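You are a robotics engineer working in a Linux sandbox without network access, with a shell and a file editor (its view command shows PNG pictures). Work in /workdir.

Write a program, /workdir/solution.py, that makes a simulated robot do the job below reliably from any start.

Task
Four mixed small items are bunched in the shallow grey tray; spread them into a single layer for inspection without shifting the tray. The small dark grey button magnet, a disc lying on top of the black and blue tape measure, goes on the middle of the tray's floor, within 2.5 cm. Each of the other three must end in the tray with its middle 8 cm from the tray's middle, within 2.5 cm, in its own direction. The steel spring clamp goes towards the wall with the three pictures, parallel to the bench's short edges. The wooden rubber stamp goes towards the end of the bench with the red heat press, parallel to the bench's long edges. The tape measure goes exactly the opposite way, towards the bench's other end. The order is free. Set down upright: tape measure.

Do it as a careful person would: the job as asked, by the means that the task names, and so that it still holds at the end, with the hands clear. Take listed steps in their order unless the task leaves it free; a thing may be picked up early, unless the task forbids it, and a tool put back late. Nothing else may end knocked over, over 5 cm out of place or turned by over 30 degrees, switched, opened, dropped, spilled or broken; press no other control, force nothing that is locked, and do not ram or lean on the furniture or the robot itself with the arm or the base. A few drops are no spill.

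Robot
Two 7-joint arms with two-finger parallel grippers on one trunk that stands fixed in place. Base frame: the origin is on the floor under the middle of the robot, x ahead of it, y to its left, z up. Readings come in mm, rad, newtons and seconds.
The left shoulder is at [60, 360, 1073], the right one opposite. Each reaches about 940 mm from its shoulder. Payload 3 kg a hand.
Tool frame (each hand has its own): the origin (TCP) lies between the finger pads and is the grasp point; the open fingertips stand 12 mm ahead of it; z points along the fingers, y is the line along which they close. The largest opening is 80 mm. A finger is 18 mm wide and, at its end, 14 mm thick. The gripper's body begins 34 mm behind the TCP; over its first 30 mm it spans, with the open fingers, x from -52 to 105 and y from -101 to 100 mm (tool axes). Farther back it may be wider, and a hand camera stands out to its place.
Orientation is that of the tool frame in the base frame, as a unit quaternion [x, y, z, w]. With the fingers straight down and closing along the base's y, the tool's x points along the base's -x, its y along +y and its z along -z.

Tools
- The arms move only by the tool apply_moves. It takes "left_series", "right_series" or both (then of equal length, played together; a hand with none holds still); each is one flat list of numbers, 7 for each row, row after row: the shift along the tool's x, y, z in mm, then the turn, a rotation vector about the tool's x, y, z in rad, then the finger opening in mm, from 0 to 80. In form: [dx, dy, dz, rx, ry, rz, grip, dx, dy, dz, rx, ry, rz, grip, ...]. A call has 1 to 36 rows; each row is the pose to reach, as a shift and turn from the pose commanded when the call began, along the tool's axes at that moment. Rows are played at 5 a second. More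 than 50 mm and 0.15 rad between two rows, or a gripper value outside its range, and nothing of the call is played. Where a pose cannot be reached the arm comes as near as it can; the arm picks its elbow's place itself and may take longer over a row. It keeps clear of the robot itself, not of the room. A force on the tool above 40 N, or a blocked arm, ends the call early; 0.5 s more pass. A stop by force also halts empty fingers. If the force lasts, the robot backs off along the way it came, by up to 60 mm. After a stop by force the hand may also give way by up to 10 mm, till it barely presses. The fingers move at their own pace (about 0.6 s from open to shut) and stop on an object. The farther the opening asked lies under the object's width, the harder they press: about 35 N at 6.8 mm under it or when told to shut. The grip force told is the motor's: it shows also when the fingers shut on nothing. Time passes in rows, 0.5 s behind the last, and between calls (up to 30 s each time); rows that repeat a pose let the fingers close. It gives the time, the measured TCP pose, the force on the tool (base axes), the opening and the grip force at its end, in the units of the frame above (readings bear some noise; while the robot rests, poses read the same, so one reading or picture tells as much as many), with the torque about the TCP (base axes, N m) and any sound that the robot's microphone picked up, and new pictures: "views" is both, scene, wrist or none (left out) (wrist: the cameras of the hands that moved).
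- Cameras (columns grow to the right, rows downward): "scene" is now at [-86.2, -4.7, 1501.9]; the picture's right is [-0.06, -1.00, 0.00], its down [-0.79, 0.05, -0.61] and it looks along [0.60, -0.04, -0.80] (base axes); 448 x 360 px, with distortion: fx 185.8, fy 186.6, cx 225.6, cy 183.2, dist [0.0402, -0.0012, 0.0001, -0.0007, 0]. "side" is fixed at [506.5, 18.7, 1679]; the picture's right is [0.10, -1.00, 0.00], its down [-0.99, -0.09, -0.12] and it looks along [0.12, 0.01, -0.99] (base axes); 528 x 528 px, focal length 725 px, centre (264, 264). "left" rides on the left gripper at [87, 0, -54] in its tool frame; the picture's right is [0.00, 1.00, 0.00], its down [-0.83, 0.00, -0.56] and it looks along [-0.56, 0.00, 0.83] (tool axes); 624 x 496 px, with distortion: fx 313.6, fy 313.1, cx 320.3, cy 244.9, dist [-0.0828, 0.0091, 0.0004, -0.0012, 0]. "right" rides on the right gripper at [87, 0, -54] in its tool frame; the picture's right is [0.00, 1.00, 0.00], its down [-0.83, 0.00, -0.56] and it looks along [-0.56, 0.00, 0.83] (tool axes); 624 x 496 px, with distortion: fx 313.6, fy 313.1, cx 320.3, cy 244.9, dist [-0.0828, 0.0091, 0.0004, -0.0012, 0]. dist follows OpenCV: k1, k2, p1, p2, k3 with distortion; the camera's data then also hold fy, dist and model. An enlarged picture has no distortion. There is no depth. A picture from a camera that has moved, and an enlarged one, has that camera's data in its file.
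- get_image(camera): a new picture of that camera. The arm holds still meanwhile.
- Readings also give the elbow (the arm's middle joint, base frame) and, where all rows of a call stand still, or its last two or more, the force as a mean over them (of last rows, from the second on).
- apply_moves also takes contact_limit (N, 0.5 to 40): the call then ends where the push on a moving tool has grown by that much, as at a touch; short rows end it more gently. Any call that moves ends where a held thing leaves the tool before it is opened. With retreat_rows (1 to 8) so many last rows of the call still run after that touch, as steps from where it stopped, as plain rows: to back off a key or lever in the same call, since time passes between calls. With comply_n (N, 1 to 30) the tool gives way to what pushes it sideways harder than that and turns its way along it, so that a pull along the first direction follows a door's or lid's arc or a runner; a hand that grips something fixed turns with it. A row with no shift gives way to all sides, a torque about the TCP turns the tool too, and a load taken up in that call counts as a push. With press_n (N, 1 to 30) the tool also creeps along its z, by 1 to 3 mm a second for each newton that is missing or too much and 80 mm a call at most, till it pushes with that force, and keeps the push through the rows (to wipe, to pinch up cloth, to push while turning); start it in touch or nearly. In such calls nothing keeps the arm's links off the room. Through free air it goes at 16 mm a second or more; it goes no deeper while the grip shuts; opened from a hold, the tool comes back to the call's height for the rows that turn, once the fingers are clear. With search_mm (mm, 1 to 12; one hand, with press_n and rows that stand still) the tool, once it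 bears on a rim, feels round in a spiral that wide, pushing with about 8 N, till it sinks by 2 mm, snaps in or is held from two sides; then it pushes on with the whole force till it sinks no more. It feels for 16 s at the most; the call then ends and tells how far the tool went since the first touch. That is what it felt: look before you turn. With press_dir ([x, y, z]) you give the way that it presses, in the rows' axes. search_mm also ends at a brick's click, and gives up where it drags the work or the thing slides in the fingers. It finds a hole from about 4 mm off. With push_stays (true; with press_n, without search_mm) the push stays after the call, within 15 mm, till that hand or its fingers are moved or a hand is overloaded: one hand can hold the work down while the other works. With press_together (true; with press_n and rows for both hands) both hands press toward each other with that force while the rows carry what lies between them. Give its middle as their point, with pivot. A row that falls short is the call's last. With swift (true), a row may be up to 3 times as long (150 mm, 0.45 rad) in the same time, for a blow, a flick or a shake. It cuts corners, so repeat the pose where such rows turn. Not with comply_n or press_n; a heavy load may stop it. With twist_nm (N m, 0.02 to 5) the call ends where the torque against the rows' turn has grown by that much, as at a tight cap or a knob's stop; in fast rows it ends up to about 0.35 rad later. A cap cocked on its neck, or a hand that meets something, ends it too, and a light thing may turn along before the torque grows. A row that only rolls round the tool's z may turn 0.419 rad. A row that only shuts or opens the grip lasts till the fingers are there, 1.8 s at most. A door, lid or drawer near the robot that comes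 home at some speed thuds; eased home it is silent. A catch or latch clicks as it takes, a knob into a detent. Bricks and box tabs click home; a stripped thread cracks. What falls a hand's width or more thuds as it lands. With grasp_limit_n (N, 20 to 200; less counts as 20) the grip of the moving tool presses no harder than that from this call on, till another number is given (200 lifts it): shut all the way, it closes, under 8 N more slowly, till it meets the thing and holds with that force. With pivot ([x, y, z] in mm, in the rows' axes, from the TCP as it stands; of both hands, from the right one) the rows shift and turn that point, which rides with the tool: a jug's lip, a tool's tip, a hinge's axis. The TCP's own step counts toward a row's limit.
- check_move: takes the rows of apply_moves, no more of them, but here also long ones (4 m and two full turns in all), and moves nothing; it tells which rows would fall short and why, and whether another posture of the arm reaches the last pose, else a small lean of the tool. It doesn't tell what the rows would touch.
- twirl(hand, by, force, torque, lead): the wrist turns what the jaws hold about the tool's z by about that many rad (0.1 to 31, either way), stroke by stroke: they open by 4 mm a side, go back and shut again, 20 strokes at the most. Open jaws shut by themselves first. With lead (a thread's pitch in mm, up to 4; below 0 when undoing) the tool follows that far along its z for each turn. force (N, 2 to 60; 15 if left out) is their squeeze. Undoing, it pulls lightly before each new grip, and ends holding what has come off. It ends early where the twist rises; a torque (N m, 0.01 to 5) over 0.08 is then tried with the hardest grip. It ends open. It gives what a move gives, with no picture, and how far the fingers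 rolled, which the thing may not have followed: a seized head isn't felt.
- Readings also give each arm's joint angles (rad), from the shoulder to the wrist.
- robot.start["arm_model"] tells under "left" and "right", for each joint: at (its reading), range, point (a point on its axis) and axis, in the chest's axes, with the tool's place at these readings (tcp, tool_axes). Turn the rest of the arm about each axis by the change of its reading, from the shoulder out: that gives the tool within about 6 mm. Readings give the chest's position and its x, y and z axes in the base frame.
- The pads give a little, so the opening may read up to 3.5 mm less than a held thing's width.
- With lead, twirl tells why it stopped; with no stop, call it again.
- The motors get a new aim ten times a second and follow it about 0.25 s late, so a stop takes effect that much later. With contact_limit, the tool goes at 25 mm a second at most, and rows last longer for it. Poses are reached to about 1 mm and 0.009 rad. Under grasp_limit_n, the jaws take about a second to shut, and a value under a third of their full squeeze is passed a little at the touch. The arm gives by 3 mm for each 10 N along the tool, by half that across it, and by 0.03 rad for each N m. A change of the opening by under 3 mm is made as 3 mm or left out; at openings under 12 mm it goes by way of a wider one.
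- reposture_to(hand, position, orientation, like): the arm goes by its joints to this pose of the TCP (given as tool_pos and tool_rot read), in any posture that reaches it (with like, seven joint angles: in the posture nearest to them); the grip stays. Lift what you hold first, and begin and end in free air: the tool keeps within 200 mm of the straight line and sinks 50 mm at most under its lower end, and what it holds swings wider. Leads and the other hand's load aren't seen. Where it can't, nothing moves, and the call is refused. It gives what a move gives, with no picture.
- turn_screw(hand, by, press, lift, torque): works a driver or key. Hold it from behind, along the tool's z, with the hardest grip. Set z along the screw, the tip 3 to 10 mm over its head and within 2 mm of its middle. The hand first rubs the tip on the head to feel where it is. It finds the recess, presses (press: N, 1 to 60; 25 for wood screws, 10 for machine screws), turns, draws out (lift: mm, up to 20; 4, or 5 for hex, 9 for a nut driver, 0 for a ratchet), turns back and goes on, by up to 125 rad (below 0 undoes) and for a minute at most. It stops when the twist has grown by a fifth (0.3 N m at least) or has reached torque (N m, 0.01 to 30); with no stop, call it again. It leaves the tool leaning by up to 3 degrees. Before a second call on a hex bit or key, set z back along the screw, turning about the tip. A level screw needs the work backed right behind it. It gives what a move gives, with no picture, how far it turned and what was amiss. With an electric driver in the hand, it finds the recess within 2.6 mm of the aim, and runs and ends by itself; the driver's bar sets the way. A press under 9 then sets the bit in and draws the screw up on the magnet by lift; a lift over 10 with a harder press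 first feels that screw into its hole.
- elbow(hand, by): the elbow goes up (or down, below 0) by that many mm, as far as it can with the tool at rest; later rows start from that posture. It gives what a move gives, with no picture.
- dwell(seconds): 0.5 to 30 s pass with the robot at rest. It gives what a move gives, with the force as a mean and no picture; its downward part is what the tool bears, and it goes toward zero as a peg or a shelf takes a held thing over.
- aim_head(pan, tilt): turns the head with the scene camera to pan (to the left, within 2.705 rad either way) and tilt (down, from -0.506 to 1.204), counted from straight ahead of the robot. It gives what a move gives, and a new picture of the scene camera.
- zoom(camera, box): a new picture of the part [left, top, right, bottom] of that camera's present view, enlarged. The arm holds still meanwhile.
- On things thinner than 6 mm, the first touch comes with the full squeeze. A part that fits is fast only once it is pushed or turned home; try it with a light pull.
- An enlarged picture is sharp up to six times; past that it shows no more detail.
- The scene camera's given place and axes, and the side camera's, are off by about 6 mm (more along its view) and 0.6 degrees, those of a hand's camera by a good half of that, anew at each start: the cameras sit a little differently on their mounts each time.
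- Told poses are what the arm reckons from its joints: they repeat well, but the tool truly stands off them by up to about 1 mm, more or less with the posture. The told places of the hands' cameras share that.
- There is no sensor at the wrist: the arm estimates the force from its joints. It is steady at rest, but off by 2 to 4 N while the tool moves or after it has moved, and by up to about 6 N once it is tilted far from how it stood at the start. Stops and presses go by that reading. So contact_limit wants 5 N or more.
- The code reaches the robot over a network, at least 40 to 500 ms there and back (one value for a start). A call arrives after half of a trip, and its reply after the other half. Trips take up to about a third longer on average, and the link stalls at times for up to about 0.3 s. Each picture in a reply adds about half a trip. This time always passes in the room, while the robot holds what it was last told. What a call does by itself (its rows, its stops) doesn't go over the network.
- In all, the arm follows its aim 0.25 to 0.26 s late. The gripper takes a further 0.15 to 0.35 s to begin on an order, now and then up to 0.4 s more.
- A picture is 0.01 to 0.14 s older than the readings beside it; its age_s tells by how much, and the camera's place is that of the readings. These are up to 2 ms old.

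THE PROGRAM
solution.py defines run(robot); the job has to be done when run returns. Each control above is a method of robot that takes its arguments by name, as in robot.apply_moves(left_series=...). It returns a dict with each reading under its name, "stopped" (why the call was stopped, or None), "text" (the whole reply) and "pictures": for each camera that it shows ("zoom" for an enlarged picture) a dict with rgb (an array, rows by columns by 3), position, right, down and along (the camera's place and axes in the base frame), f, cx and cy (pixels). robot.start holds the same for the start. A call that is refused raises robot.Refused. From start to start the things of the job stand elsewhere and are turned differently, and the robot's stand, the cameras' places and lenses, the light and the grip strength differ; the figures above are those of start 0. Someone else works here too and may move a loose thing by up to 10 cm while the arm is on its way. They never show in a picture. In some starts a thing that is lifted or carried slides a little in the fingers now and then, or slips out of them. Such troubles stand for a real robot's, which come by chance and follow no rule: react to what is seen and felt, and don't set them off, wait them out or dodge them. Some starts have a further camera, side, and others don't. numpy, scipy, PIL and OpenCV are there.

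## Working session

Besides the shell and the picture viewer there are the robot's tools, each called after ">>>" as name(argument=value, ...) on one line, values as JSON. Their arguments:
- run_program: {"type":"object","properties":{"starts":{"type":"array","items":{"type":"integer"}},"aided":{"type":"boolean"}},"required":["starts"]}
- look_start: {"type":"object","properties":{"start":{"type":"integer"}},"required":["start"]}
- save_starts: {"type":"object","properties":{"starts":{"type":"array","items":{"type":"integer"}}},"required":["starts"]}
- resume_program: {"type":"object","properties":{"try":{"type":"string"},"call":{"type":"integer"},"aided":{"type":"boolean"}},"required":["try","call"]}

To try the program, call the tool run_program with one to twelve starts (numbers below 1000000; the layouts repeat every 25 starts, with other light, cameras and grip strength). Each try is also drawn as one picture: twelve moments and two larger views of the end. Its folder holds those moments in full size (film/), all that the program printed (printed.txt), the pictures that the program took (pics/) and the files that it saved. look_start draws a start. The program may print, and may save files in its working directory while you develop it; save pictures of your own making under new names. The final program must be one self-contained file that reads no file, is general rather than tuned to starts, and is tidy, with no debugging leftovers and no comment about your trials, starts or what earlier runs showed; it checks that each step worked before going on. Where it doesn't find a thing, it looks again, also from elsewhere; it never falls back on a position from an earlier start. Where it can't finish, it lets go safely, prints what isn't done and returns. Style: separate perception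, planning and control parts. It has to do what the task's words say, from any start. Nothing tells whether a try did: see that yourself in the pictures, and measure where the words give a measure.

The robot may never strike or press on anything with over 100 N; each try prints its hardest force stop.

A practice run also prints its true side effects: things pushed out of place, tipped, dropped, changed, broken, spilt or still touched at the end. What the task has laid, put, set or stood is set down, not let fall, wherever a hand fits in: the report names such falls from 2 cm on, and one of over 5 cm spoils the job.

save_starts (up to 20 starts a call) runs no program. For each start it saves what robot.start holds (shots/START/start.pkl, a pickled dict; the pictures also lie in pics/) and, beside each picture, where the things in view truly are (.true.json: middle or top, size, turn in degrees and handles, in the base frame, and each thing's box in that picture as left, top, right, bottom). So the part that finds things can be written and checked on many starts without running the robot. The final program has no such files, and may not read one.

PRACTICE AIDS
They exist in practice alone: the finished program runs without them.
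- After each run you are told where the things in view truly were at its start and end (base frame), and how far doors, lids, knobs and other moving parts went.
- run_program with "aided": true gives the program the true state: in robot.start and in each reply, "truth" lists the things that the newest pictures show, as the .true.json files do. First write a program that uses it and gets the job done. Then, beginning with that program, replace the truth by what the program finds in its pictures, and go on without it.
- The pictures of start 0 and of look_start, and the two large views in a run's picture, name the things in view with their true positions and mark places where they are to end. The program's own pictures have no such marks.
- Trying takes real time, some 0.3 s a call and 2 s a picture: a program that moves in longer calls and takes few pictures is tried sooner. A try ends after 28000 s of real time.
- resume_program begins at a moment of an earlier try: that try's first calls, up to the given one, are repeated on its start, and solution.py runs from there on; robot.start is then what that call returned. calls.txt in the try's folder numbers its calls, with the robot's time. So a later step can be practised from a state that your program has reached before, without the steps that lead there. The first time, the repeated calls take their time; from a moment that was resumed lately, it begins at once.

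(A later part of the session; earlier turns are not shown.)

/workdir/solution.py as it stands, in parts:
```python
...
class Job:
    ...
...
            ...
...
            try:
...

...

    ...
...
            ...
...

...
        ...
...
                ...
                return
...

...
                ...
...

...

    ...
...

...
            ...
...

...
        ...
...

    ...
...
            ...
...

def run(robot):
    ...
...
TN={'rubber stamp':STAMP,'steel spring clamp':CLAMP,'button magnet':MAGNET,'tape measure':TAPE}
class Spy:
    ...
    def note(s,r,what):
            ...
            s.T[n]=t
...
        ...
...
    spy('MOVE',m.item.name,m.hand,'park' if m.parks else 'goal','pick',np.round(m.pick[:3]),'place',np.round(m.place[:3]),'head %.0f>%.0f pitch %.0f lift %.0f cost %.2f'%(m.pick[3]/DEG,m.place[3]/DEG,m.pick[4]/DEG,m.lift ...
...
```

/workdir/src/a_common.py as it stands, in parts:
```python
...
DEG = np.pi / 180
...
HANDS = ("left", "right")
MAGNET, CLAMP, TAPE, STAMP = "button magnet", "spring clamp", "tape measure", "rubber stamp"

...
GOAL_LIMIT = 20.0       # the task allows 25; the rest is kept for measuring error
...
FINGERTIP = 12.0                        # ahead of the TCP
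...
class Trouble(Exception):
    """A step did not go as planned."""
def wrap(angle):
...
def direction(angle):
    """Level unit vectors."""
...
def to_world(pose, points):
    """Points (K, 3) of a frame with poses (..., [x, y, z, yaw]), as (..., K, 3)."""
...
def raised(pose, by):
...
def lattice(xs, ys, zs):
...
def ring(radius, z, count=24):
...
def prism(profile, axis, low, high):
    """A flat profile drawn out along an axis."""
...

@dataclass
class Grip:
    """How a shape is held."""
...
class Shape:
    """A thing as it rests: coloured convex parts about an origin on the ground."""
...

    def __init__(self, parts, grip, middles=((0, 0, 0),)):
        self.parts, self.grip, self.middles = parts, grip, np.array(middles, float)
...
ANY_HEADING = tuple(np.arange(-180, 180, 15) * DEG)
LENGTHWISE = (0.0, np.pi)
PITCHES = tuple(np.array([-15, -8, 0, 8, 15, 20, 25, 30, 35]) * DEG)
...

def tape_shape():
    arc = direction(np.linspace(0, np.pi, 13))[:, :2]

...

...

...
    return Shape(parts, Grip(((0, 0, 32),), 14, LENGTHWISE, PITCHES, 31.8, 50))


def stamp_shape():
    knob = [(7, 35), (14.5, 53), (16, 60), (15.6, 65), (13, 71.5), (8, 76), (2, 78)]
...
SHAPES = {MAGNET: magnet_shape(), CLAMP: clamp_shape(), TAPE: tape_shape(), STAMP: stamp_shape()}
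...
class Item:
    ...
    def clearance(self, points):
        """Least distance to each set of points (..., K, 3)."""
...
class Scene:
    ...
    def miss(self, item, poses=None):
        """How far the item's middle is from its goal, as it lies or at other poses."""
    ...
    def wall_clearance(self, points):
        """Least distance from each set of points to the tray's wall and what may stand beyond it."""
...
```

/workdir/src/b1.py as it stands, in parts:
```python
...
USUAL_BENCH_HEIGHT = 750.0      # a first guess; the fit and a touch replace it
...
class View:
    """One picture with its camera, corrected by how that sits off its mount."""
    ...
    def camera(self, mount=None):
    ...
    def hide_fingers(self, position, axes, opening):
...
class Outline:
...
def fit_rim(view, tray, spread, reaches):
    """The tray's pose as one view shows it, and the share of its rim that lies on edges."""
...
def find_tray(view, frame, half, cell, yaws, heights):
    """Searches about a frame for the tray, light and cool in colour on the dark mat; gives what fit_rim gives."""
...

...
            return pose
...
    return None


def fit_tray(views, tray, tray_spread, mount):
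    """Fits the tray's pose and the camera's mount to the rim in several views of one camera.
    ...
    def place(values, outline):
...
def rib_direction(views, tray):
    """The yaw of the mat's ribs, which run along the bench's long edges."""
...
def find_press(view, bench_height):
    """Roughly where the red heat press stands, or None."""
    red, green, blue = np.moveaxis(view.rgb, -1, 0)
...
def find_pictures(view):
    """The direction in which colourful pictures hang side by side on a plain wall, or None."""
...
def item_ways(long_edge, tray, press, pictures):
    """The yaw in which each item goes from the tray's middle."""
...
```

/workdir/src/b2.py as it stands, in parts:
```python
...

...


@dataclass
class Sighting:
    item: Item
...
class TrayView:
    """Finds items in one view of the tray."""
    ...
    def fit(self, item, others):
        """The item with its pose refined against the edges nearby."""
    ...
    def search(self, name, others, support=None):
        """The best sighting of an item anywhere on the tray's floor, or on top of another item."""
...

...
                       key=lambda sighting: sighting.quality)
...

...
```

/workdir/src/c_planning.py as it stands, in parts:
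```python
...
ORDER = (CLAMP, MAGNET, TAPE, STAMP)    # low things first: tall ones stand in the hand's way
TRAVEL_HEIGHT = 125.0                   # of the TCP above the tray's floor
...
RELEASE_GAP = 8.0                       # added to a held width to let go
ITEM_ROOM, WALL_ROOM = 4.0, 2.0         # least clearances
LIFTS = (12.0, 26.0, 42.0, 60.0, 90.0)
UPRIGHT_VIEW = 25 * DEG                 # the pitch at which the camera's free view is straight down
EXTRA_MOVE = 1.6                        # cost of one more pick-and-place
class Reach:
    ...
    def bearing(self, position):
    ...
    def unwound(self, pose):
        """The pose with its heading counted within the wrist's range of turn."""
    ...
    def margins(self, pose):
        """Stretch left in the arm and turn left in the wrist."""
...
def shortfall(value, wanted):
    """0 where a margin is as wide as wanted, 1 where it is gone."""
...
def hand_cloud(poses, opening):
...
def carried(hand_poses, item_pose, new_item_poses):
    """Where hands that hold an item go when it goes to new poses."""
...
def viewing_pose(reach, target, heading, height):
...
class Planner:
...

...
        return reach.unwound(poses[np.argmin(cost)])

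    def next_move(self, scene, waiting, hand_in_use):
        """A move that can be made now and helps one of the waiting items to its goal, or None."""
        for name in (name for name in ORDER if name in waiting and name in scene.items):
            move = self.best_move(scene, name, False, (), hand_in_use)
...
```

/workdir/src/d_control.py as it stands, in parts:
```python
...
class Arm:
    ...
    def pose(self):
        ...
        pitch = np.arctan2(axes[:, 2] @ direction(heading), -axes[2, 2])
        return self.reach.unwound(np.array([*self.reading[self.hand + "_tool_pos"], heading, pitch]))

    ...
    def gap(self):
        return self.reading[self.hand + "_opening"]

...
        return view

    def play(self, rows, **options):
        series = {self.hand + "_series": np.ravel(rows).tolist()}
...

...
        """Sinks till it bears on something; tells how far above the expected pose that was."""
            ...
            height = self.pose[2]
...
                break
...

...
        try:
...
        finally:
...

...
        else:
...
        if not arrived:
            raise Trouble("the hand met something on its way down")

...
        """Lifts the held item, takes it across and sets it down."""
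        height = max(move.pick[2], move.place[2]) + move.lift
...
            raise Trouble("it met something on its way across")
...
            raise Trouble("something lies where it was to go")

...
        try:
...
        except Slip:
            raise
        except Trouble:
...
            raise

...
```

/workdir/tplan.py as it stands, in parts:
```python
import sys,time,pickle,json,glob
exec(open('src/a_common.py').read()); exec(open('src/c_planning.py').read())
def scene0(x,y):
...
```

```bash
cd /workdir && python3 - <<'E'
s=open('src/a_common.py').read()
a=s.index('def tape_shape'); b=s.index('def stamp_shape')
s=s[:a]+'''def tape_shape():
    arc = direction(np.linspace(0, np.pi, 13))[:, :2]

    def case(inset, half_width):
        foot = [(-35 + inset, 4), (-31, inset), (31, inset), (35 - inset, 4)]
        return prism(np.vstack([arc * [35 - inset, 33 - inset] + [0, 32], foot]), 1, -half_width, half_width)

    def plates(radius, half_width):
        return prism(ring(radius, 0)[:, :2] + [-1, 32.5], 1, -half_width, half_width)

    parts = [("black", np.vstack([case(0, 13.5), case(2, 16)])),
             ("blue", np.vstack([plates(28, 17), plates(26, 19)])),
             ("blue", prism([(13, 62), (18, 66.5), (30, 56), (29, 51)], 1, -7, 7)),
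             ("steel", lattice((-11, 9), (18, 21.5), (12, 45)))]
    return Shape(parts, Grip(((0, 0, 32),), 14, LENGTHWISE, PITCHES, 31.8, 50))


'''+s[b:]
open('src/a_common.py','w').write(s)

s=open('src/b2.py').read()
s=s.replace('''@dataclass
class Sighting''','''LEAST_QUALITY = {STAMP: 0.5, TAPE: 0.3, CLAMP: 0.5, MAGNET: 0.6}     # in the order of the search


@dataclass
class Sighting''')
s+='''
    def find_missing(self, items):
        """Adds the items that this view shows to those that are known."""
        for name in (name for name in LEAST_QUALITY if name not in items):
            supports = [None, items[TAPE]] if name == MAGNET and TAPE in items else [None]
            best = max((self.search(name, list(items.values()), support) for support in supports),
                       key=lambda sighting: sighting.quality)
            if best.quality >= LEAST_QUALITY[name]:
                items[name] = best.item

    def refit(self, name, items):
        """A sighting of an item about where it was."""
        return self.fit(items[name], [other for other in items.values() if other.name != name])
'''
open('src/b2.py','w').write(s)

s=open('src/c_planning.py').read()
s=s.replace("UPRIGHT_VIEW = 22 * DEG ","UPRIGHT_VIEW = 25 * DEG ")
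s=s.replace('''    def next_move(self''','''    def probing_pose(self, scene, hand, heading):
        """Where the nearly shut fingers have the most room to touch the tray's floor."""
        reach = self.reaches[hand]
        spots = to_world(scene.tray, lattice(np.arange(-105, 106, 15), np.arange(-75, 76, 15), (FINGERTIP,)))
        turns = np.arange(-180, 180, 20) * DEG
        poses = np.array([(*spot, heading + turn, 0.0) for spot in spots for turn in turns])
        clouds = hand_cloud(poses, PROBING_OPENING)
        gap = np.min([scene.wall_clearance(clouds) + 5] + [item.clearance(clouds) for item in scene.items.values()], 0)
        cost = (9 * shortfall(gap, 18) + reach.cost(poses) + 0.2 * np.abs(poses[:, 3] - heading)
                + np.linalg.norm(poses[:, :2] - scene.tray[:2], axis=1) / 300)
        return reach.unwound(poses[np.argmin(cost)])

    def next_move(self''')
s=s.replace("RELEASE_GAP = 8.0 ","PROBING_OPENING = 16.0\nRELEASE_GAP = 8.0 ")
s=s.replace("if name in waiting):","if name in waiting and name in scene.items):")
open('src/c_planning.py','w').write(s)

s=open('src/d_control.py').read()
s=s.replace("0.11)[:, :]","0.11)")
s=s[:s.index('def pick_and_place')].rstrip()+'''

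    def feel_floor(self, pose, top):
        """Touches the floor lightly at a pose; tells how much higher it lies than expected."""
        self.opening = PROBING_OPENING
        self.travel(raised(pose, top - pose[2]))
        try:
            if not self.creep(raised(pose, 20)):
                raise Trouble("the hand met something on its way to the floor")
            return self.touch_down(pose, below=15.0, early=-15.0)
        finally:
            self.withdraw(top)

    def reach_down(self, move):
        """Brings the open fingers round the item."""
        if move.item.shape.grip.tip_gap:
            arrived = self.creep(move.pick)
        else:
            arrived = self.creep(raised(move.pick, 10)) and abs(self.touch_down(move.pick)) < 4.0
        if not arrived:
            raise Trouble("the hand met something on its way down")

    def carry(self, move, place):
        """Lifts the held item, takes it across and sets it down."""
        height = max(move.pick[2], move.place[2]) + move.lift
        self.rise_to(height, 5.0)
        if not self.creep(raised(place, height - place[2])):
            raise Trouble("it met something on its way across")
        if self.touch_down(place) > 12.0:
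            raise Trouble("something lies where it was to go")

    def deliver(self, move):
        """Grips the item and sets it down at its new place, or else back at its old one."""
        self.grip(move.item.shape.grip.width)
        try:
            self.carry(move, move.place)
        except Slip:
            raise
        except Trouble:
            self.carry(move, move.pick)
            raise

    def withdraw(self, top):
        """Lets go, and rises straight up to that height."""
        if self.opening == 0:
            self.set_opening(self.gap + RELEASE_GAP)
        self.rise_to(self.pose[2] + 15, 5.0)
        self.rise_to(top)
'''
s=s.replace('''    def touch_down(self, expected, below=6.0):''','''    def touch_down(self, expected, below=6.0, early=2.0):''').replace("if height < expected[2] + 2.0:","if height < expected[2] + early:")
s=s.replace('''    def play(self''','''    def look(self, mount):
        """A new view of the hand's camera."""
        view = View(self.robot.get_image(camera=self.hand)["pictures"][self.hand], mount)
        view.hide_fingers(self.pose[:3], self.axes, self.gap)
        return view

    def play(self''')
open('src/d_control.py','w').write(s)
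E
cat > src/e_job.py <<'E'


# =============================================================================
# The job
# =============================================================================

HEAD_AIMS = ((0.0, 0.5), (0.0, 0.9), (-0.8, 0.5), (0.8, 0.5), (-1.6, 0.5), (1.6, 0.5))      # pan, tilt
VIEW_HEIGHT = 340.0
VIEWPOINTS = ((0, 0, 0), (65, 45, 0), (-65, 45, 0), (-65, -45, 0), (65, -45, 0), (0, 0, 180), (0, 0, 90))
MOST_MOVES = 30


class Job:
    def __init__(self, robot):
        self.robot = robot
        self.arms = {hand: Arm(robot, hand) for hand in HANDS}
        self.planner = Planner({hand: arm.reach for hand, arm in self.arms.items()})
        self.arm = None         # the one that is over the tray
        self.mounts = {}        # how each hand's camera sits
        self.scene = None
        self.dropped = set()    # items that slipped, and have yet to be set down

    def run(self):
        for arm in self.arms.values():
            arm.rest()
        self.get_bearings()
        for _ in range(MOST_MOVES):
            self.survey()
            if not self.waiting():
                return
            move = self.planner.next_move(self.scene, self.waiting(), self.arm.hand)
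            if move is None:
                raise Trouble("no move is left that would help")
            try:
                self.carry_out(move)
            except Trouble as trouble:
                print(f"{move.item.name}: {trouble}; looking again")
        self.survey()

    def waiting(self):
        """The items that are not known to be set down at their goals."""
        items = self.scene.items if self.scene else {}
        return [name for name in ORDER if name not in items or name in self.dropped
                or items[name].support or self.scene.miss(items[name]) > GOAL_LIMIT]

    @property
    def top(self):
        return self.scene.tray[2] + TRAVEL_HEIGHT

    def look_around(self):
        """Finds the tray roughly, and the press and the pictures, with the head's camera."""
        tray, share, press, pictures = None, 0.5, None, None
        for pan, tilt in HEAD_AIMS:
            view = View(self.robot.aim_head(pan=pan, tilt=tilt)["pictures"]["scene"])
            ahead = np.array([*700 * direction(pan)[:2], USUAL_BENCH_HEIGHT, pan])
            found = find_tray(view, ahead, (350, 500), 6, np.arange(0, 180, 4) * DEG, np.arange(-100, 151, 50))
            if found[1] > share:
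                tray, share = found
            press = find_press(view, USUAL_BENCH_HEIGHT) if press is None else press
            pictures = find_pictures(view) if pictures is None else pictures
            if share > 0.85 and press is not None and pictures is not None:
                break
        for name, found in (("tray", tray), ("heat press", press), ("pictures", pictures)):
            if found is None:
                raise Trouble(f"the {name} cannot be seen")
        return tray, press, pictures

    def get_bearings(self):
        """Measures the tray, the camera that looks at it, and the way in which each item goes."""
        tray, press, pictures = self.look_around()
        self.arm = min(self.arms.values(), key=lambda arm: np.linalg.norm(arm.reach.shoulder - tray[:3]))
        views, tray = self.circle(tray)
        tray = self.calibrate(views, tray, 30.0)
        self.scene = Scene(tray, item_ways(rib_direction(views, tray), tray, press, pictures))
        for _ in range(3):      # the camera alone cannot tell its own height from the tray's
            self.survey()
            pose = self.planner.probing_pose(self.scene, self.arm.hand, self.arm.pose[3])
            try:
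                higher = self.arm.feel_floor(pose, self.top)
            except Trouble as trouble:
                print(f"{trouble}; looking again")
                continue
            if abs(higher) < 10:
                self.scene.tray = self.calibrate(views, raised(tray, higher), 0.1)
                return
        raise Trouble("the tray's floor cannot be felt")

    def circle(self, tray):
        """Views of the tray with the hand turned three ways, and the tray as the first one shows it."""
        arm, views = self.arm, []
        side = np.sign(arm.reach.shoulder[1])
        for turn in (180, 90 * side, 0, -90 * side, 135 * side):
            view = self.view_of(tray[:3], arm.reach.bearing(tray) + turn * DEG)
            if not views:
                found, share = find_tray(view, tray, (110, 110), 3, np.arange(-10, 11, 2) * DEG, np.arange(-75, 76, 15))
                if share < 0.8:
                    continue
                tray = found
            views.append(view)
            if len(views) == 3:
                return views, tray
        raise Trouble("the hand's camera does not find the tray")

    def calibrate(self, views, tray, height_spread):
        """Finds how the hand's camera sits; gives the tray's pose."""
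        tray, mount, share = fit_tray(views, tray, (30, 30, height_spread, 0.2), np.zeros(6))
        if share < 0.8:
            raise Trouble("the views of the tray do not agree")
        self.mounts[self.arm.hand] = mount
        for view in views:
            view.mount = mount
        return tray

    def view_of(self, target, heading):
        arm = self.arm
        arm.opening = 80.0
        arm.travel(viewing_pose(arm.reach, target, heading, VIEW_HEIGHT))
        return arm.look(self.mounts.get(arm.hand, np.zeros(6)))

    def survey(self):
        """Finds the tray and all items anew, from as many viewpoints as that takes."""
        scene, heading = self.scene, self.arm.pose[3]
        scene.items = {}
        for x, y, turn in VIEWPOINTS:
            view = self.view_of(to_world(scene.tray, np.array([[x, y, 0.0]]))[0], heading + turn * DEG)
            tray = track_tray(view, scene.tray)
            if tray is not None:
                scene.tray = tray
                TrayView(view, tray).find_missing(scene.items)
            if len(scene.items) == len(ORDER):
                return

    def carry_out(self, move):
        if move.hand != self.arm.hand:
            self.arm.rest()
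            self.arm = self.arms[move.hand]
            if move.hand not in self.mounts:
                views, tray = self.circle(self.scene.tray)
                self.calibrate(views, raised(tray, self.scene.tray[2] - tray[2]), 0.3)
        arm, name = self.arm, move.item.name
        arm.opening = move.item.shape.grip.opening
        arm.travel(raised(move.pick, self.top - move.pick[2]))
        move = self.aimed(move)
        try:
            arm.reach_down(move)
            self.check_unchanged()
            arm.deliver(move)
            self.dropped.discard(name)
        except Slip:
            self.dropped.add(name)
            raise
        finally:
            arm.withdraw(self.top)

    def aimed(self, move):
        """The move, corrected by a look from just above the item."""
        view = TrayView(self.arm.look(self.mounts[move.hand]), self.scene.tray)
        sighting = view.refit(move.item.name, self.scene.items)
        pose, old = sighting.item.pose.copy(), move.item.pose
        if move.item.name == MAGNET:
            pose[3] = old[3]
        if sighting.on_edges < 0.35 or np.linalg.norm(pose[:2] - old[:2]) > 6 or abs(pose[3] - old[3]) > 8 * DEG:
            raise Trouble("it is no longer where it was")
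        return replace(move, item=replace(move.item, pose=pose), pick=carried(move.pick, old, pose))

    def check_unchanged(self):
        pass

    def finish(self):
        """Takes the hand clear and tells what is left undone."""
        if self.arm:
            try:
                self.arm.rest()
            except Trouble as trouble:
                print(f"The hand is not back at rest: {trouble}.")
        waiting = self.waiting()
        print("Not done: " + ", ".join(waiting) + "." if waiting else "All four items lie at their places.")


def run(robot):
    job = Job(robot)
    try:
        job.run()
    except Trouble as trouble:
        print(f"Stopping: {trouble}.")
    job.finish()
E
python3 - <<'E'
s=open('/workdir/src/b1.py').read()
s=s.replace('''def fit_tray(''','''def track_tray(view, tray):
    """The pose of a tray that was measured before, or None if this view does not show it."""
    for _ in range(2):
        pose, share = fit_rim(view, tray, (5, 5, 1e-3, 0.05), (8, 5, 3, 2.5))
        if share > 0.75:
            return pose
        moved = find_tray(view, tray, (120, 120), 3, np.arange(-90, 90, 3) * DEG, (0,))[0]
        tray = raised(moved, tray[2] - moved[2])
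    return None


def fit_tray(''')
open('/workdir/src/b1.py','w').write(s)
E
cat > src/x_spy.py <<'E'


# ---- dev only: logs truth (when aided) and pictures; the job never sees the truth
import pickle, time, builtins
OUT=open('spy.txt','w')
def spy(*a): builtins.print(*a,file=OUT,flush=True)
def print(*a): spy('>>',*a); builtins.print(*a)
TN={'rubber stamp':STAMP,'steel spring clamp':CLAMP,'button magnet':MAGNET,'tape measure':TAPE}
class Spy:
    def __init__(s,robot): s.r=robot; s.start=robot.start; s.Refused=robot.Refused; s.n=0; s.T={}; s.note(robot.start,'start')
    def note(s,r,what):
        ch=[]
        for t in r.get('truth') or []:
            n=t['name']
            if n.startswith('tray') and 'top' in t: n='tray'; t=dict(t,centre=t['top'])
            elif n not in TN: continue
            o=s.T.get(n)
            if o and (np.abs(np.subtract(o['centre'],t['centre'])).max()>1.5 or abs(wrap((o['yaw']-t['yaw'])*DEG))>3*DEG or abs(o.get('tilt',0)-t.get('tilt',0))>2): ch.append((n,t['centre'],t['yaw'],t.get('tilt')))
            s.T[n]=t
        if ch or r.get('stopped'): spy('     #%d t=%s %s'%(s.n,r.get('time'),what),[r.get(h+'_tool_pos') for h in HANDS if h in what],[r.get(h+'_opening') for h in HANDS if h in what],(r.get('stopped') or '')[:75],ch)
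        if 'sound' in r.get('text','') or 'thud' in r.get('text',''): spy('     SOUND',[l for l in r['text'].split('\n') if 'sound' in l or 'thud' in l or 'hear' in l])
    def __getattr__(s,k):
        def f(**kw):
            r=getattr(s.r,k)(**kw); s.n+=1; s.note(r,k+' '+' '.join(a if a!='camera' else kw[a]+'cam' for a in kw))
            return r
        return f
LOG=[]; JOB=[]
def wrapm(cls,name,before=None,after=None):
    old=getattr(cls,name)
    def f(self,*a,**k):
        if before: before(self,*a)
        r=old(self,*a,**k)
        if after: after(self,r,*a)
        return r
    setattr(cls,name,f)
def note_look(arm,view,mount):
    import sys
    j=JOB[0]; fr=sys._getframe(2); tag=fr.f_code.co_name
    if tag=='view_of': tag=fr.f_back.f_code.co_name
    LOG.append(dict(tag=tag,n=j.robot.n,cam=arm.hand,pic=view.picture,mount=mount,truth=dict(j.robot.T),tool=(arm.pose,arm.axes,arm.gap),tray=j.scene and j.scene.tray.copy(),items=j.scene and {n:(i.pose,i.support,next(k for k,s in SHAPES.items() if s is i.shape)) for n,i in j.scene.items.items()}))
wrapm(Arm,'look',after=note_look)
def note_survey(j,r):
    T=j.robot.T; out=[]
    for k,n in TN.items():
        i=j.scene.items.get(n)
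        if i is None: out.append(n+' MISSING')
        elif k in T:
            e=to_world(i.pose,i.shape.middles)[-1][:2]-T[k]['centre'][:2]; out.append('%s %.1f,%.1f%s'%(n[-6:],*e,' WRONG' if np.abs(e).max()>4 else ''))
    spy('  survey #%d'%j.robot.n,out,'miss',{n[-6:]:round(float(j.scene.miss(i)),1) for n,i in j.scene.items.items()})
wrapm(Job,'survey',after=note_survey)
def note_move(j,m):
    r=j.arms[m.hand].reach
    spy('MOVE',m.item.name,m.hand,'park' if m.parks else 'goal','pick',np.round(m.pick[:3]),'place',np.round(m.place[:3]),'head %.0f>%.0f pitch %.0f lift %.0f cost %.2f'%(m.pick[3]/DEG,m.place[3]/DEG,m.pick[4]/DEG,m.lift,m.cost),'stretch',np.round([r.margins(p)[0] for p in (m.pick,m.place)]))
wrapm(Job,'carry_out',before=note_move)
wrapm(Job,'aimed',after=lambda j,r,m: spy('  aimed',np.round((r.pick-m.pick)[:4]/[1,1,1,DEG],1)))
wrapm(Job,'calibrate',after=lambda j,r,*a: spy('  calibrated',np.round(r,2),np.round(j.mounts[j.arm.hand]/[1,1,1,DEG,DEG,DEG],2),j.robot.T.get('tray',{}).get('top')))
wrapm(TrayView,'refit',after=lambda j,r,*a: spy('  refit %s edges %.2f visible %.2f colour %.2f'%(r.item.name,r.on_edges,r.visible,r.colour)))
def extra(j,*a):
    j.arm.look(j.mounts[j.arm.hand]); LOG[-1]['tag']='down'
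if Job.check_unchanged.__code__.co_code==(lambda s:None).__code__.co_code: wrapm(Job,'check_unchanged',before=extra)
wrapm(Job,'__init__',after=lambda j,r,*a: JOB.append(j))
_run=run
def run(robot):
    try: _run(Spy(robot))
    finally:
        for e in LOG: e['pic']=dict(e['pic'],rgb=cv2.imencode('.webp',e['pic']['rgb'],[cv2.IMWRITE_WEBP_QUALITY,101])[1])
        pickle.dump(LOG,open('log.pkl','wb'))
E
cat > build.sh <<'E'
#!/bin/sh
cd /workdir/src && cat a_common.py b1.py b2.py c_planning.py d_control.py e_job.py > ../solution.py
[ "$1" = spy ] && cat x_spy.py >> ../solution.py
cd .. && python3 -c "import solution" && wc -l solution.py
E
chmod +x build.sh && ./build.sh spy; df -h /workdir | tail -1
```

```text
1360 solution.py
/dev/vda        252G  2.1G   80G   3% /
```

>>> run_program(starts=[7,108,120], aided=true)

```text
start 7: the program ran to its end; ended at 174 s after 95 calls; force stops 0; side effects: none; picture: runs/008_start7/film.png
truly, at the start (base frame, mm): rubber stamp middle [675.0, 160.0, 803.0], turned -135.0 degrees; tray for finished work top [675.0, 75.0, 764.0], turned -135.0 degrees; steel spring clamp middle [639.0, 40.0, 773.0], turned -135.0 degrees; button magnet middle [594.0, 81.0, 833.0], turned -137.0 degrees; tape measure middle [593.0, 79.0, 797.0], turned -135.0 degrees; clamp arm middle [654.0, 25.0, 773.0], turned to 0.0 degrees (shut -32.0, open 0.0); tray for finished work middle [675.0, 75.0, 777.0], turned -135.0 degrees
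truly, at the end (base frame, mm): rubber stamp middle [733.0, 130.0, 803.0], turned -130.0 degrees; tray for finished work top [675.0, 75.0, 764.0], turned -135.0 degrees; steel spring clamp middle [736.0, 18.0, 773.0], turned 76.0 degrees; button magnet middle [685.0, 84.0, 766.0], turned -138.0 degrees; tape measure middle [620.0, 18.0, 797.0], turned -48.0 degrees
truly, parts that move: clamp arm turns from -32 (shut) to 0 (open) degrees: 0 at the start, 0 to 0 on the way, 0 at the end
All four items lie at their places.

start 108: the program ran to its end; ended at 206 s after 110 calls; force stops 0; side effects: none; picture: runs/008_start108/film.png
truly, at the start (base frame, mm): rubber stamp middle [674.0, 52.0, 803.0], turned -135.0 degrees; tray for finished work top [674.0, -33.0, 764.0], turned -135.0 degrees; steel spring clamp middle [638.0, -68.0, 773.0], turned -135.0 degrees; button magnet middle [593.0, -27.0, 833.0], turned -137.0 degrees; tape measure middle [592.0, -29.0, 797.0], turned -135.0 degrees; tray for finished work middle [674.0, -33.0, 777.0], turned -135.0 degrees; clamp arm middle [653.0, -84.0, 773.0], turned to 0.0 degrees (shut -32.0, open 0.0)
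truly, at the end (base frame, mm): rubber stamp middle [730.0, 23.0, 803.0], turned -136.0 degrees; tray for finished work top [674.0, -33.0, 764.0], turned -135.0 degrees; steel spring clamp middle [731.0, -94.0, 773.0], turned 31.0 degrees; button magnet middle [675.0, -34.0, 766.0], turned 148.0 degrees; tape measure middle [616.0, -92.0, 797.0], turned -136.0 degrees
truly, parts that move: clamp arm turns from -32 (shut) to 0 (open) degrees: 0 at the start, 0 to 0 on the way, 0 at the end
All four items lie at their places.

start 120: the program ran to its end; ended at 225 s after 109 calls; force stops 0; side effects: none; picture: runs/008_start120/film.png
truly, at the start (base frame, mm): rubber stamp middle [777.0, 155.0, 804.0], turned -135.0 degrees; tray for finished work top [777.0, 70.0, 765.0], turned -135.0 degrees; steel spring clamp middle [741.0, 35.0, 774.0], turned -135.0 degrees; button magnet middle [696.0, 77.0, 834.0], turned -139.0 degrees; tape measure middle [696.0, 74.0, 798.0], turned -135.0 degrees; clamp arm middle [757.0, 20.0, 774.0], turned to 0.0 degrees (shut -32.0, open 0.0); tray for finished work middle [777.0, 70.0, 779.0], turned -135.0 degrees
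truly, at the end (base frame, mm): rubber stamp middle [835.0, 127.0, 805.0], turned -128.0 degrees; tray for finished work top [777.0, 70.0, 765.0], turned -135.0 degrees; steel spring clamp middle [829.0, 22.0, 774.0], turned -165.0 degrees; button magnet middle [777.0, 71.0, 768.0], turned -124.0 degrees; tape measure middle [723.0, 14.0, 798.0], turned -165.0 degrees
truly, parts that move: clamp arm turns from -32 (shut) to 0 (open) degrees: 0 at the start, 0 to 0 on the way, 0 at the end
All four items lie at their places.
```

```bash
cd /workdir && ls runs/008_start7 && cut -c1-260 runs/008_start7/spy.txt | grep -v "push on\|touch" | head -70; grep -h "refit\|aimed\|calibr\|>>\|WRONG\|MISSING" runs/008_start1*/spy.txt | cut -c1-170; cat ev.py
```

```text
calls.txt
film
film.png
log.pkl
pics
printed.txt
solution.py
spy.txt
  calibrated [674.77  75.1  769.9    0.78] [-2.72 -0.15  8.37  0.04 -0.13  0.04] [675.0, 75.0, 764.0]
  survey #11 [' stamp 0.7,0.2', ' clamp -0.5,-0.0', 'magnet -0.1,0.7', 'easure -0.2,1.4'] miss {' stamp': 63.4, 'easure': 66.1, ' clamp': 94.9, 'magnet': 81.3}
     #15 t=31.7 apply_moves left_series contact_limit [[706.2, 43.3, 776.1]] [16.4] stopped in row 11 (left hand): the force on the tool changed by as much as  []
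     #16 t=33.3 apply_moves left_series contact_limit [[706.1, 43.4, 776.1]] [16.4] stopped in row 5 (left hand): the force on the tool changed by as much as w []
  calibrated [675.3   75.04 764.11   0.78] [-2.07 -1.6  14.01  0.02 -0.18 -0.08] [675.0, 75.0, 764.0]
  survey #20 [' stamp 0.7,-0.3', ' clamp -0.2,-0.8', 'magnet 0.1,0.0', 'easure 0.1,0.6'] miss {' stamp': 63.8, 'easure': 65.9, ' clamp': 94.9, 'magnet': 81.4}
MOVE button magnet left park pick [594.  80. 843.] place [685.  84. 777.] head 44>44 pitch 5 lift 12 cost 2.32 stretch [210. 123.]
  refit button magnet edges 0.81 visible 1.00 colour 2.02
  aimed [0.8 0.6 0.  0. ]
     #25 t=50.5 apply_moves left_series contact_limit [[594.3, 80.8, 843.8]] [25.9] stopped in row 7 (left hand): the force on the tool changed by as much as w []
     #28 t=53.0 apply_moves left_series [[594.3, 81.7, 854.9]] [16.4]  [('button magnet', [594.0, 81.0, 844.0], -137.0, 7)]
     #29 t=57.3 apply_moves left_series contact_limit [[684.7, 84.6, 855.0]] [16.4]  [('button magnet', [684.0, 84.0, 844.0], -137.0, 7)]
     #30 t=61.7 apply_moves left_series contact_limit [[685.9, 84.3, 782.2]] [16.4]  [('button magnet', [686.0, 84.0, 772.0], -137.0, 7)]
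     #31 t=63.9 apply_moves left_series contact_limit [[685.8, 83.9, 776.8]] [16.1] stopped in row 8 (left hand): the force on the tool changed by as much as w [('button magnet', [685.0, 83.0, 767.0], -137.0, 0)]
  survey #36 [' stamp 1.1,0.1', ' clamp 0.3,-0.1', 'magnet 1.1,-0.0', 'easure 0.4,1.5'] miss {' stamp': 63.5, 'easure': 66.3, ' clamp': 94.6, 'magnet': 14.0}
MOVE tape measure left park pick [593.  81. 810.] place [558.  44. 810.] head 44>134 pitch 0 lift 12 cost 2.74 stretch [202. 214.]
  refit tape measure edges 0.73 visible 1.00 colour 0.84
  aimed [ 0.5 -0.8  0.   1.2]
     #42 t=81.2 apply_moves left_series [[593.5, 80.7, 821.6]] [31.8]  [('tape measure', [593.0, 79.0, 809.0], -135.0, 0)]
     #43 t=86.3 apply_moves left_series contact_limit [[558.8, 43.2, 822.1]] [31.8]  [('tape measure', [560.0, 42.0, 809.0], -47.0, 1)]
     #44 t=87.3 apply_moves left_series contact_limit [[558.4, 44.7, 815.3]] [31.8]  [('tape measure', [560.0, 43.0, 803.0], -46.0, 1)]
     #45 t=89.3 apply_moves left_series contact_limit [[559.1, 43.2, 810.4]] [31.8] stopped in row 7 (left hand): the force on the tool changed by as much as w [('tape measure', [560.0, 42.0, 798.0], -46.0, 0)]
  survey #50 [' stamp 1.5,0.5', ' clamp 0.9,0.2', 'magnet 1.4,0.5', 'easure 0.8,0.9'] miss {' stamp': 63.4, 'easure': 62.3, ' clamp': 94.4, 'magnet': 14.2}
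MOVE spring clamp left goal pick [648.  33. 778.] place [726.  21. 778.] head 225>75 pitch 0 lift 12 cost 1.70 stretch [128.  55.]
  refit spring clamp edges 0.80 visible 0.97 colour 1.09
  aimed [-1.1 -0.5  0.  -0. ]
     #56 t=107.2 apply_moves left_series [[647.5, 32.4, 790.4]] [25.9]  [('steel spring clamp', [640.0, 40.0, 785.0], -135.0, 0)]
     #57 t=115.0 apply_moves left_series contact_limit [[721.2, 21.5, 789.7]] [25.9]  [('steel spring clamp', [732.0, 20.0, 785.0], 83.0, 0)]
     #58 t=115.9 apply_moves left_series contact_limit [[726.0, 21.8, 790.2]] [25.9]  [('steel spring clamp', [736.0, 19.0, 785.0], 76.0, 0)]
     #59 t=116.9 apply_moves left_series contact_limit [[725.5, 21.4, 783.6]] [25.9]  [('steel spring clamp', [736.0, 19.0, 778.0], 76.0, 0)]
     #60 t=119.0 apply_moves left_series contact_limit [[727.0, 21.5, 778.2]] [25.9] stopped in row 8 (left hand): the force on the tool changed by as much as w [('steel spring clamp', [737.0, 19.0, 773.0], 76.0, 0)]
  survey #65 [' stamp 1.2,0.4', ' clamp 0.8,0.7', 'magnet 1.2,0.4', 'easure 0.6,1.0'] miss {' stamp': 63.6, 'easure': 62.4, ' clamp': 6.4, 'magnet': 14.1}
MOVE tape measure left goal pick [561.  43. 810.] place [618.  19. 810.] head 133>133 pitch 0 lift 12 cost 0.41 stretch [212. 150.]
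  refit tape measure edges 0.77 visible 1.00 colour 0.88
  aimed [-0.3 -0.3  0.  -0. ]
     #71 t=135.2 apply_moves left_series [[560.5, 43.5, 821.7]] [32.2]  [('tape measure', [561.0, 43.0, 809.0], -47.0, 0)]
     #72 t=138.4 apply_moves left_series contact_limit [[617.2, 18.6, 822.6]] [32.2]  [('tape measure', [618.0, 18.0, 810.0], -47.0, 0)]
     #73 t=139.3 apply_moves left_series contact_limit [[618.8, 19.1, 814.6]] [32.2]  [('tape measure', [620.0, 18.0, 802.0], -47.0, 0)]
     #74 t=141.4 apply_moves left_series contact_limit [[618.8, 19.2, 809.8]] [31.8] stopped in row 7 (left hand): the force on the tool changed by as much as w [('tape measure', [620.0, 19.0, 798.0], -47.0, 1)]
  survey #79 [' stamp 1.1,0.7', ' clamp 0.3,0.4', 'magnet 0.7,0.5', 'easure -0.9,0.6'] miss {' stamp': 63.4, 'easure': 1.3, ' clamp': 6.1, 'magnet': 14.0}
MOVE rubber stamp left goal pick [676. 161. 825.] place [732. 131. 825.] head 135>135 pitch 0 lift 12 cost 0.16 stretch [158.  96.]
  refit rubber stamp edges 0.58 visible 1.00 colour 1.01
  aimed [-1.6  0.3 -0.  -4.1]
     #85 t=156.2 apply_moves left_series [[674.6, 161.7, 836.5]] [30.1]  [('rubber stamp', [675.0, 161.0, 814.0], -135.0, 0)]
     #86 t=159.5 apply_moves left_series contact_limit [[732.7, 131.3, 836.9]] [30.1]  [('rubber stamp', [733.0, 130.0, 815.0], -131.0, 1)]
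     #87 t=160.7 apply_moves left_series contact_limit [[731.9, 131.4, 831.0]] [30.1]  [('rubber stamp', [733.0, 131.0, 809.0], -131.0, 1)]
     #88 t=162.7 apply_moves left_series contact_limit [[732.7, 131.2, 824.9]] [30.1] stopped in row 8 (left hand): the force on the tool changed by as much as w [('rubber stamp', [734.0, 130.0, 803.0], -130.0, 0)]
  survey #93 [' stamp 1.7,0.7', ' clamp 0.7,0.7', 'magnet 1.0,0.5', 'easure -0.6,0.8'] miss {' stamp': 2.3, 'easure': 1.4, ' clamp': 6.1, 'magnet': 13.9}
>> All four items lie at their places.
  calibrated [674.79 -33.68 764.64   0.78] [ 1.94  0.49 -7.02 -0.1  -0.07 -0.01] [674.0, -33.0, 764.0]
  calibrated [674.76 -33.69 764.8    0.78] [ 1.94  0.51 -7.19 -0.1  -0.07 -0.02] [674.0, -33.0, 764.0]
  refit button magnet edges 0.62 visible 1.00 colour 0.94
  aimed [ 0.3  1.1 -0.   0. ]
  refit tape measure edges 0.92 visible 1.00 colour 1.05
  aimed [ 1.2  1.7 -0.   0.6]
  refit spring clamp edges 0.85 visible 1.00 colour 1.14
  aimed [ 0.6  0.2  0.  -0.2]
  refit button magnet edges 1.00 visible 1.00 colour 1.52
  aimed [ 0.1  1.  -0.   0. ]
  refit tape measure edges 0.84 visible 1.00 colour 1.09
  aimed [ 0.8  1.8 -0.   0.9]
  refit rubber stamp edges 0.61 visible 1.00 colour 1.06
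  aimed [-0.4 -1.3 -0.   0.1]
>> All four items lie at their places.
  calibrated [777.35  70.37 764.22   0.79] [-0.3  -1.37  3.76  0.24  0.07  0.08] [777.0, 70.0, 765.0]
  calibrated [777.15  70.42 765.7    0.79] [-0.59 -1.    2.33  0.24  0.1   0.08] [777.0, 70.0, 765.0]
  refit button magnet edges 0.61 visible 1.00 colour 0.99
  aimed [ 0.4  0.9 -0.   0. ]
  refit tape measure edges 0.80 visible 1.00 colour 1.00
  aimed [-0.9 -0.9  0.  -0. ]
  refit spring clamp edges 0.85 visible 1.00 colour 1.17
  aimed [ 0.1 -0.  -0.   0.2]
  refit button magnet edges 1.00 visible 1.00 colour 1.40
  aimed [-0.2 -0.1 -0.   0. ]
  refit tape measure edges 0.88 visible 1.00 colour 1.03
  aimed [-2.4 -1.3  0.  -0.4]
  refit rubber stamp edges 0.72 visible 1.00 colour 1.12
  aimed [-0.2 -0.2 -0.  -7. ]
>> All four items lie at their places.
import sys,re,glob
# changes of things other than the one being handled
for f in sorted(sum((glob.glob(a) for a in sys.argv[1:]),[])):
    cur=None
    for l in open(f):
        m=re.match(r'\d+ (\w+ \w+) ',l)
        if m: cur=m.group(1); continue
        for n in re.findall(r"\('([a-z ]+)', \[",l):
            if cur is None or cur not in n or 'cam' in l.split('[')[0]: print(f,cur,l.strip()[:230])
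```

View /workdir/runs/008_start7/film.png

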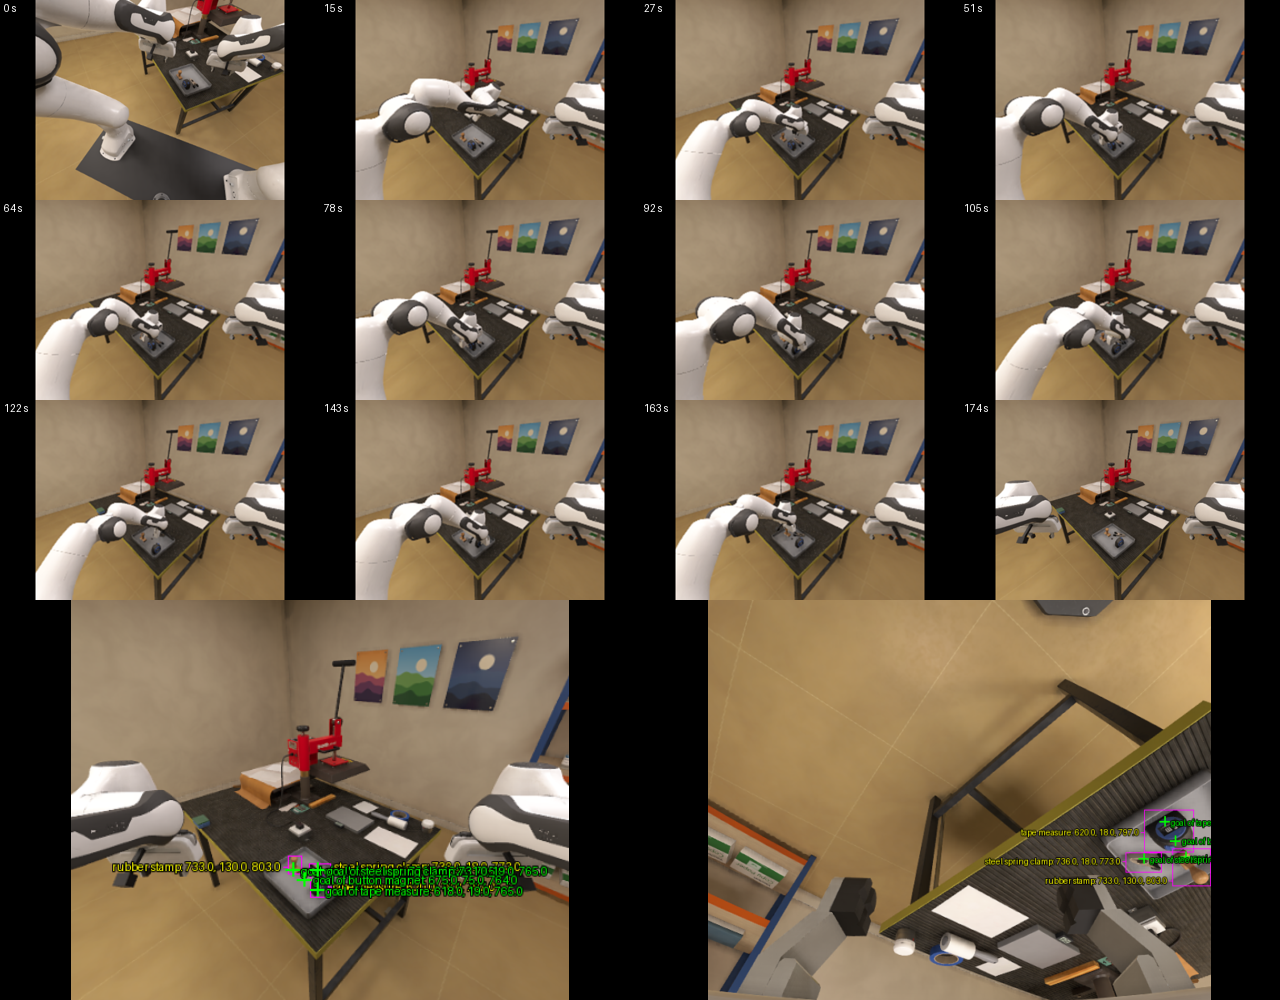

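```bash
cd /workdir && python3 - <<'E'
s=open('src/e_job.py').read()
s=s.replace('''        if move.item.name == MAGNET:
            pose[3] = old[3]''','''        if move.item.shape.grip.headings == ANY_HEADING:
            pose[3] = old[3]''')
open('src/e_job.py','w').write(s)
s=open('src/x_spy.py').read()
s=s.replace('''    try: _run(Spy(robot))
    finally:
''','''    R=Spy(robot)
    try: _run(R)
    finally:
        if 'tray' in R.T:
            c=np.array(R.T['tray']['top'][:2]); G={'rubber stamp':45,'tape measure':-135,'steel spring clamp':-45}
            spy('FINAL',{k[-6:]:(round(float(np.linalg.norm(R.T[k]['centre'][:2]-c-(80*direction(G[k]*DEG)[:2] if k in G else 0))),1),R.T[k]['tilt']) for k in TN})
''')
open('src/x_spy.py','w').write(s)
E
cat > ev.py <<'E'
import sys,re,glob
# troubles, and changes of things other than the one being handled
for f in sorted(sum((glob.glob(f'runs/{a}*/spy.txt') for a in sys.argv[1:]),[])):
    cur=None; L=open(f).read().split('\n'); print('==',f,'moves',sum(l.startswith('MOVE') for l in L),[l for l in L if l.startswith('FINAL')])
    for l in L:
        m=re.match(r'MOVE (\w+ \w+) ',l)
        if m: cur=m.group(1); continue
        other=[n for n in re.findall(r"\('([a-z ]+)', \[",l) if cur is None or cur not in n or 'cam' in l.split('[')[0] or 'get_image' in l]
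        if other or (l.startswith('>>') and 'All four' not in l) or 'WRONG' in l or 'MISSING' in l or 'SOUND' in l or 'left the tool' in l: print('   ',cur,'|',re.sub(r'stopped in row|apply_moves|_series|the force on the tool changed by as much as w?','',l.strip())[:250])
E
./build.sh spy
```

```text
1364 solution.py
```

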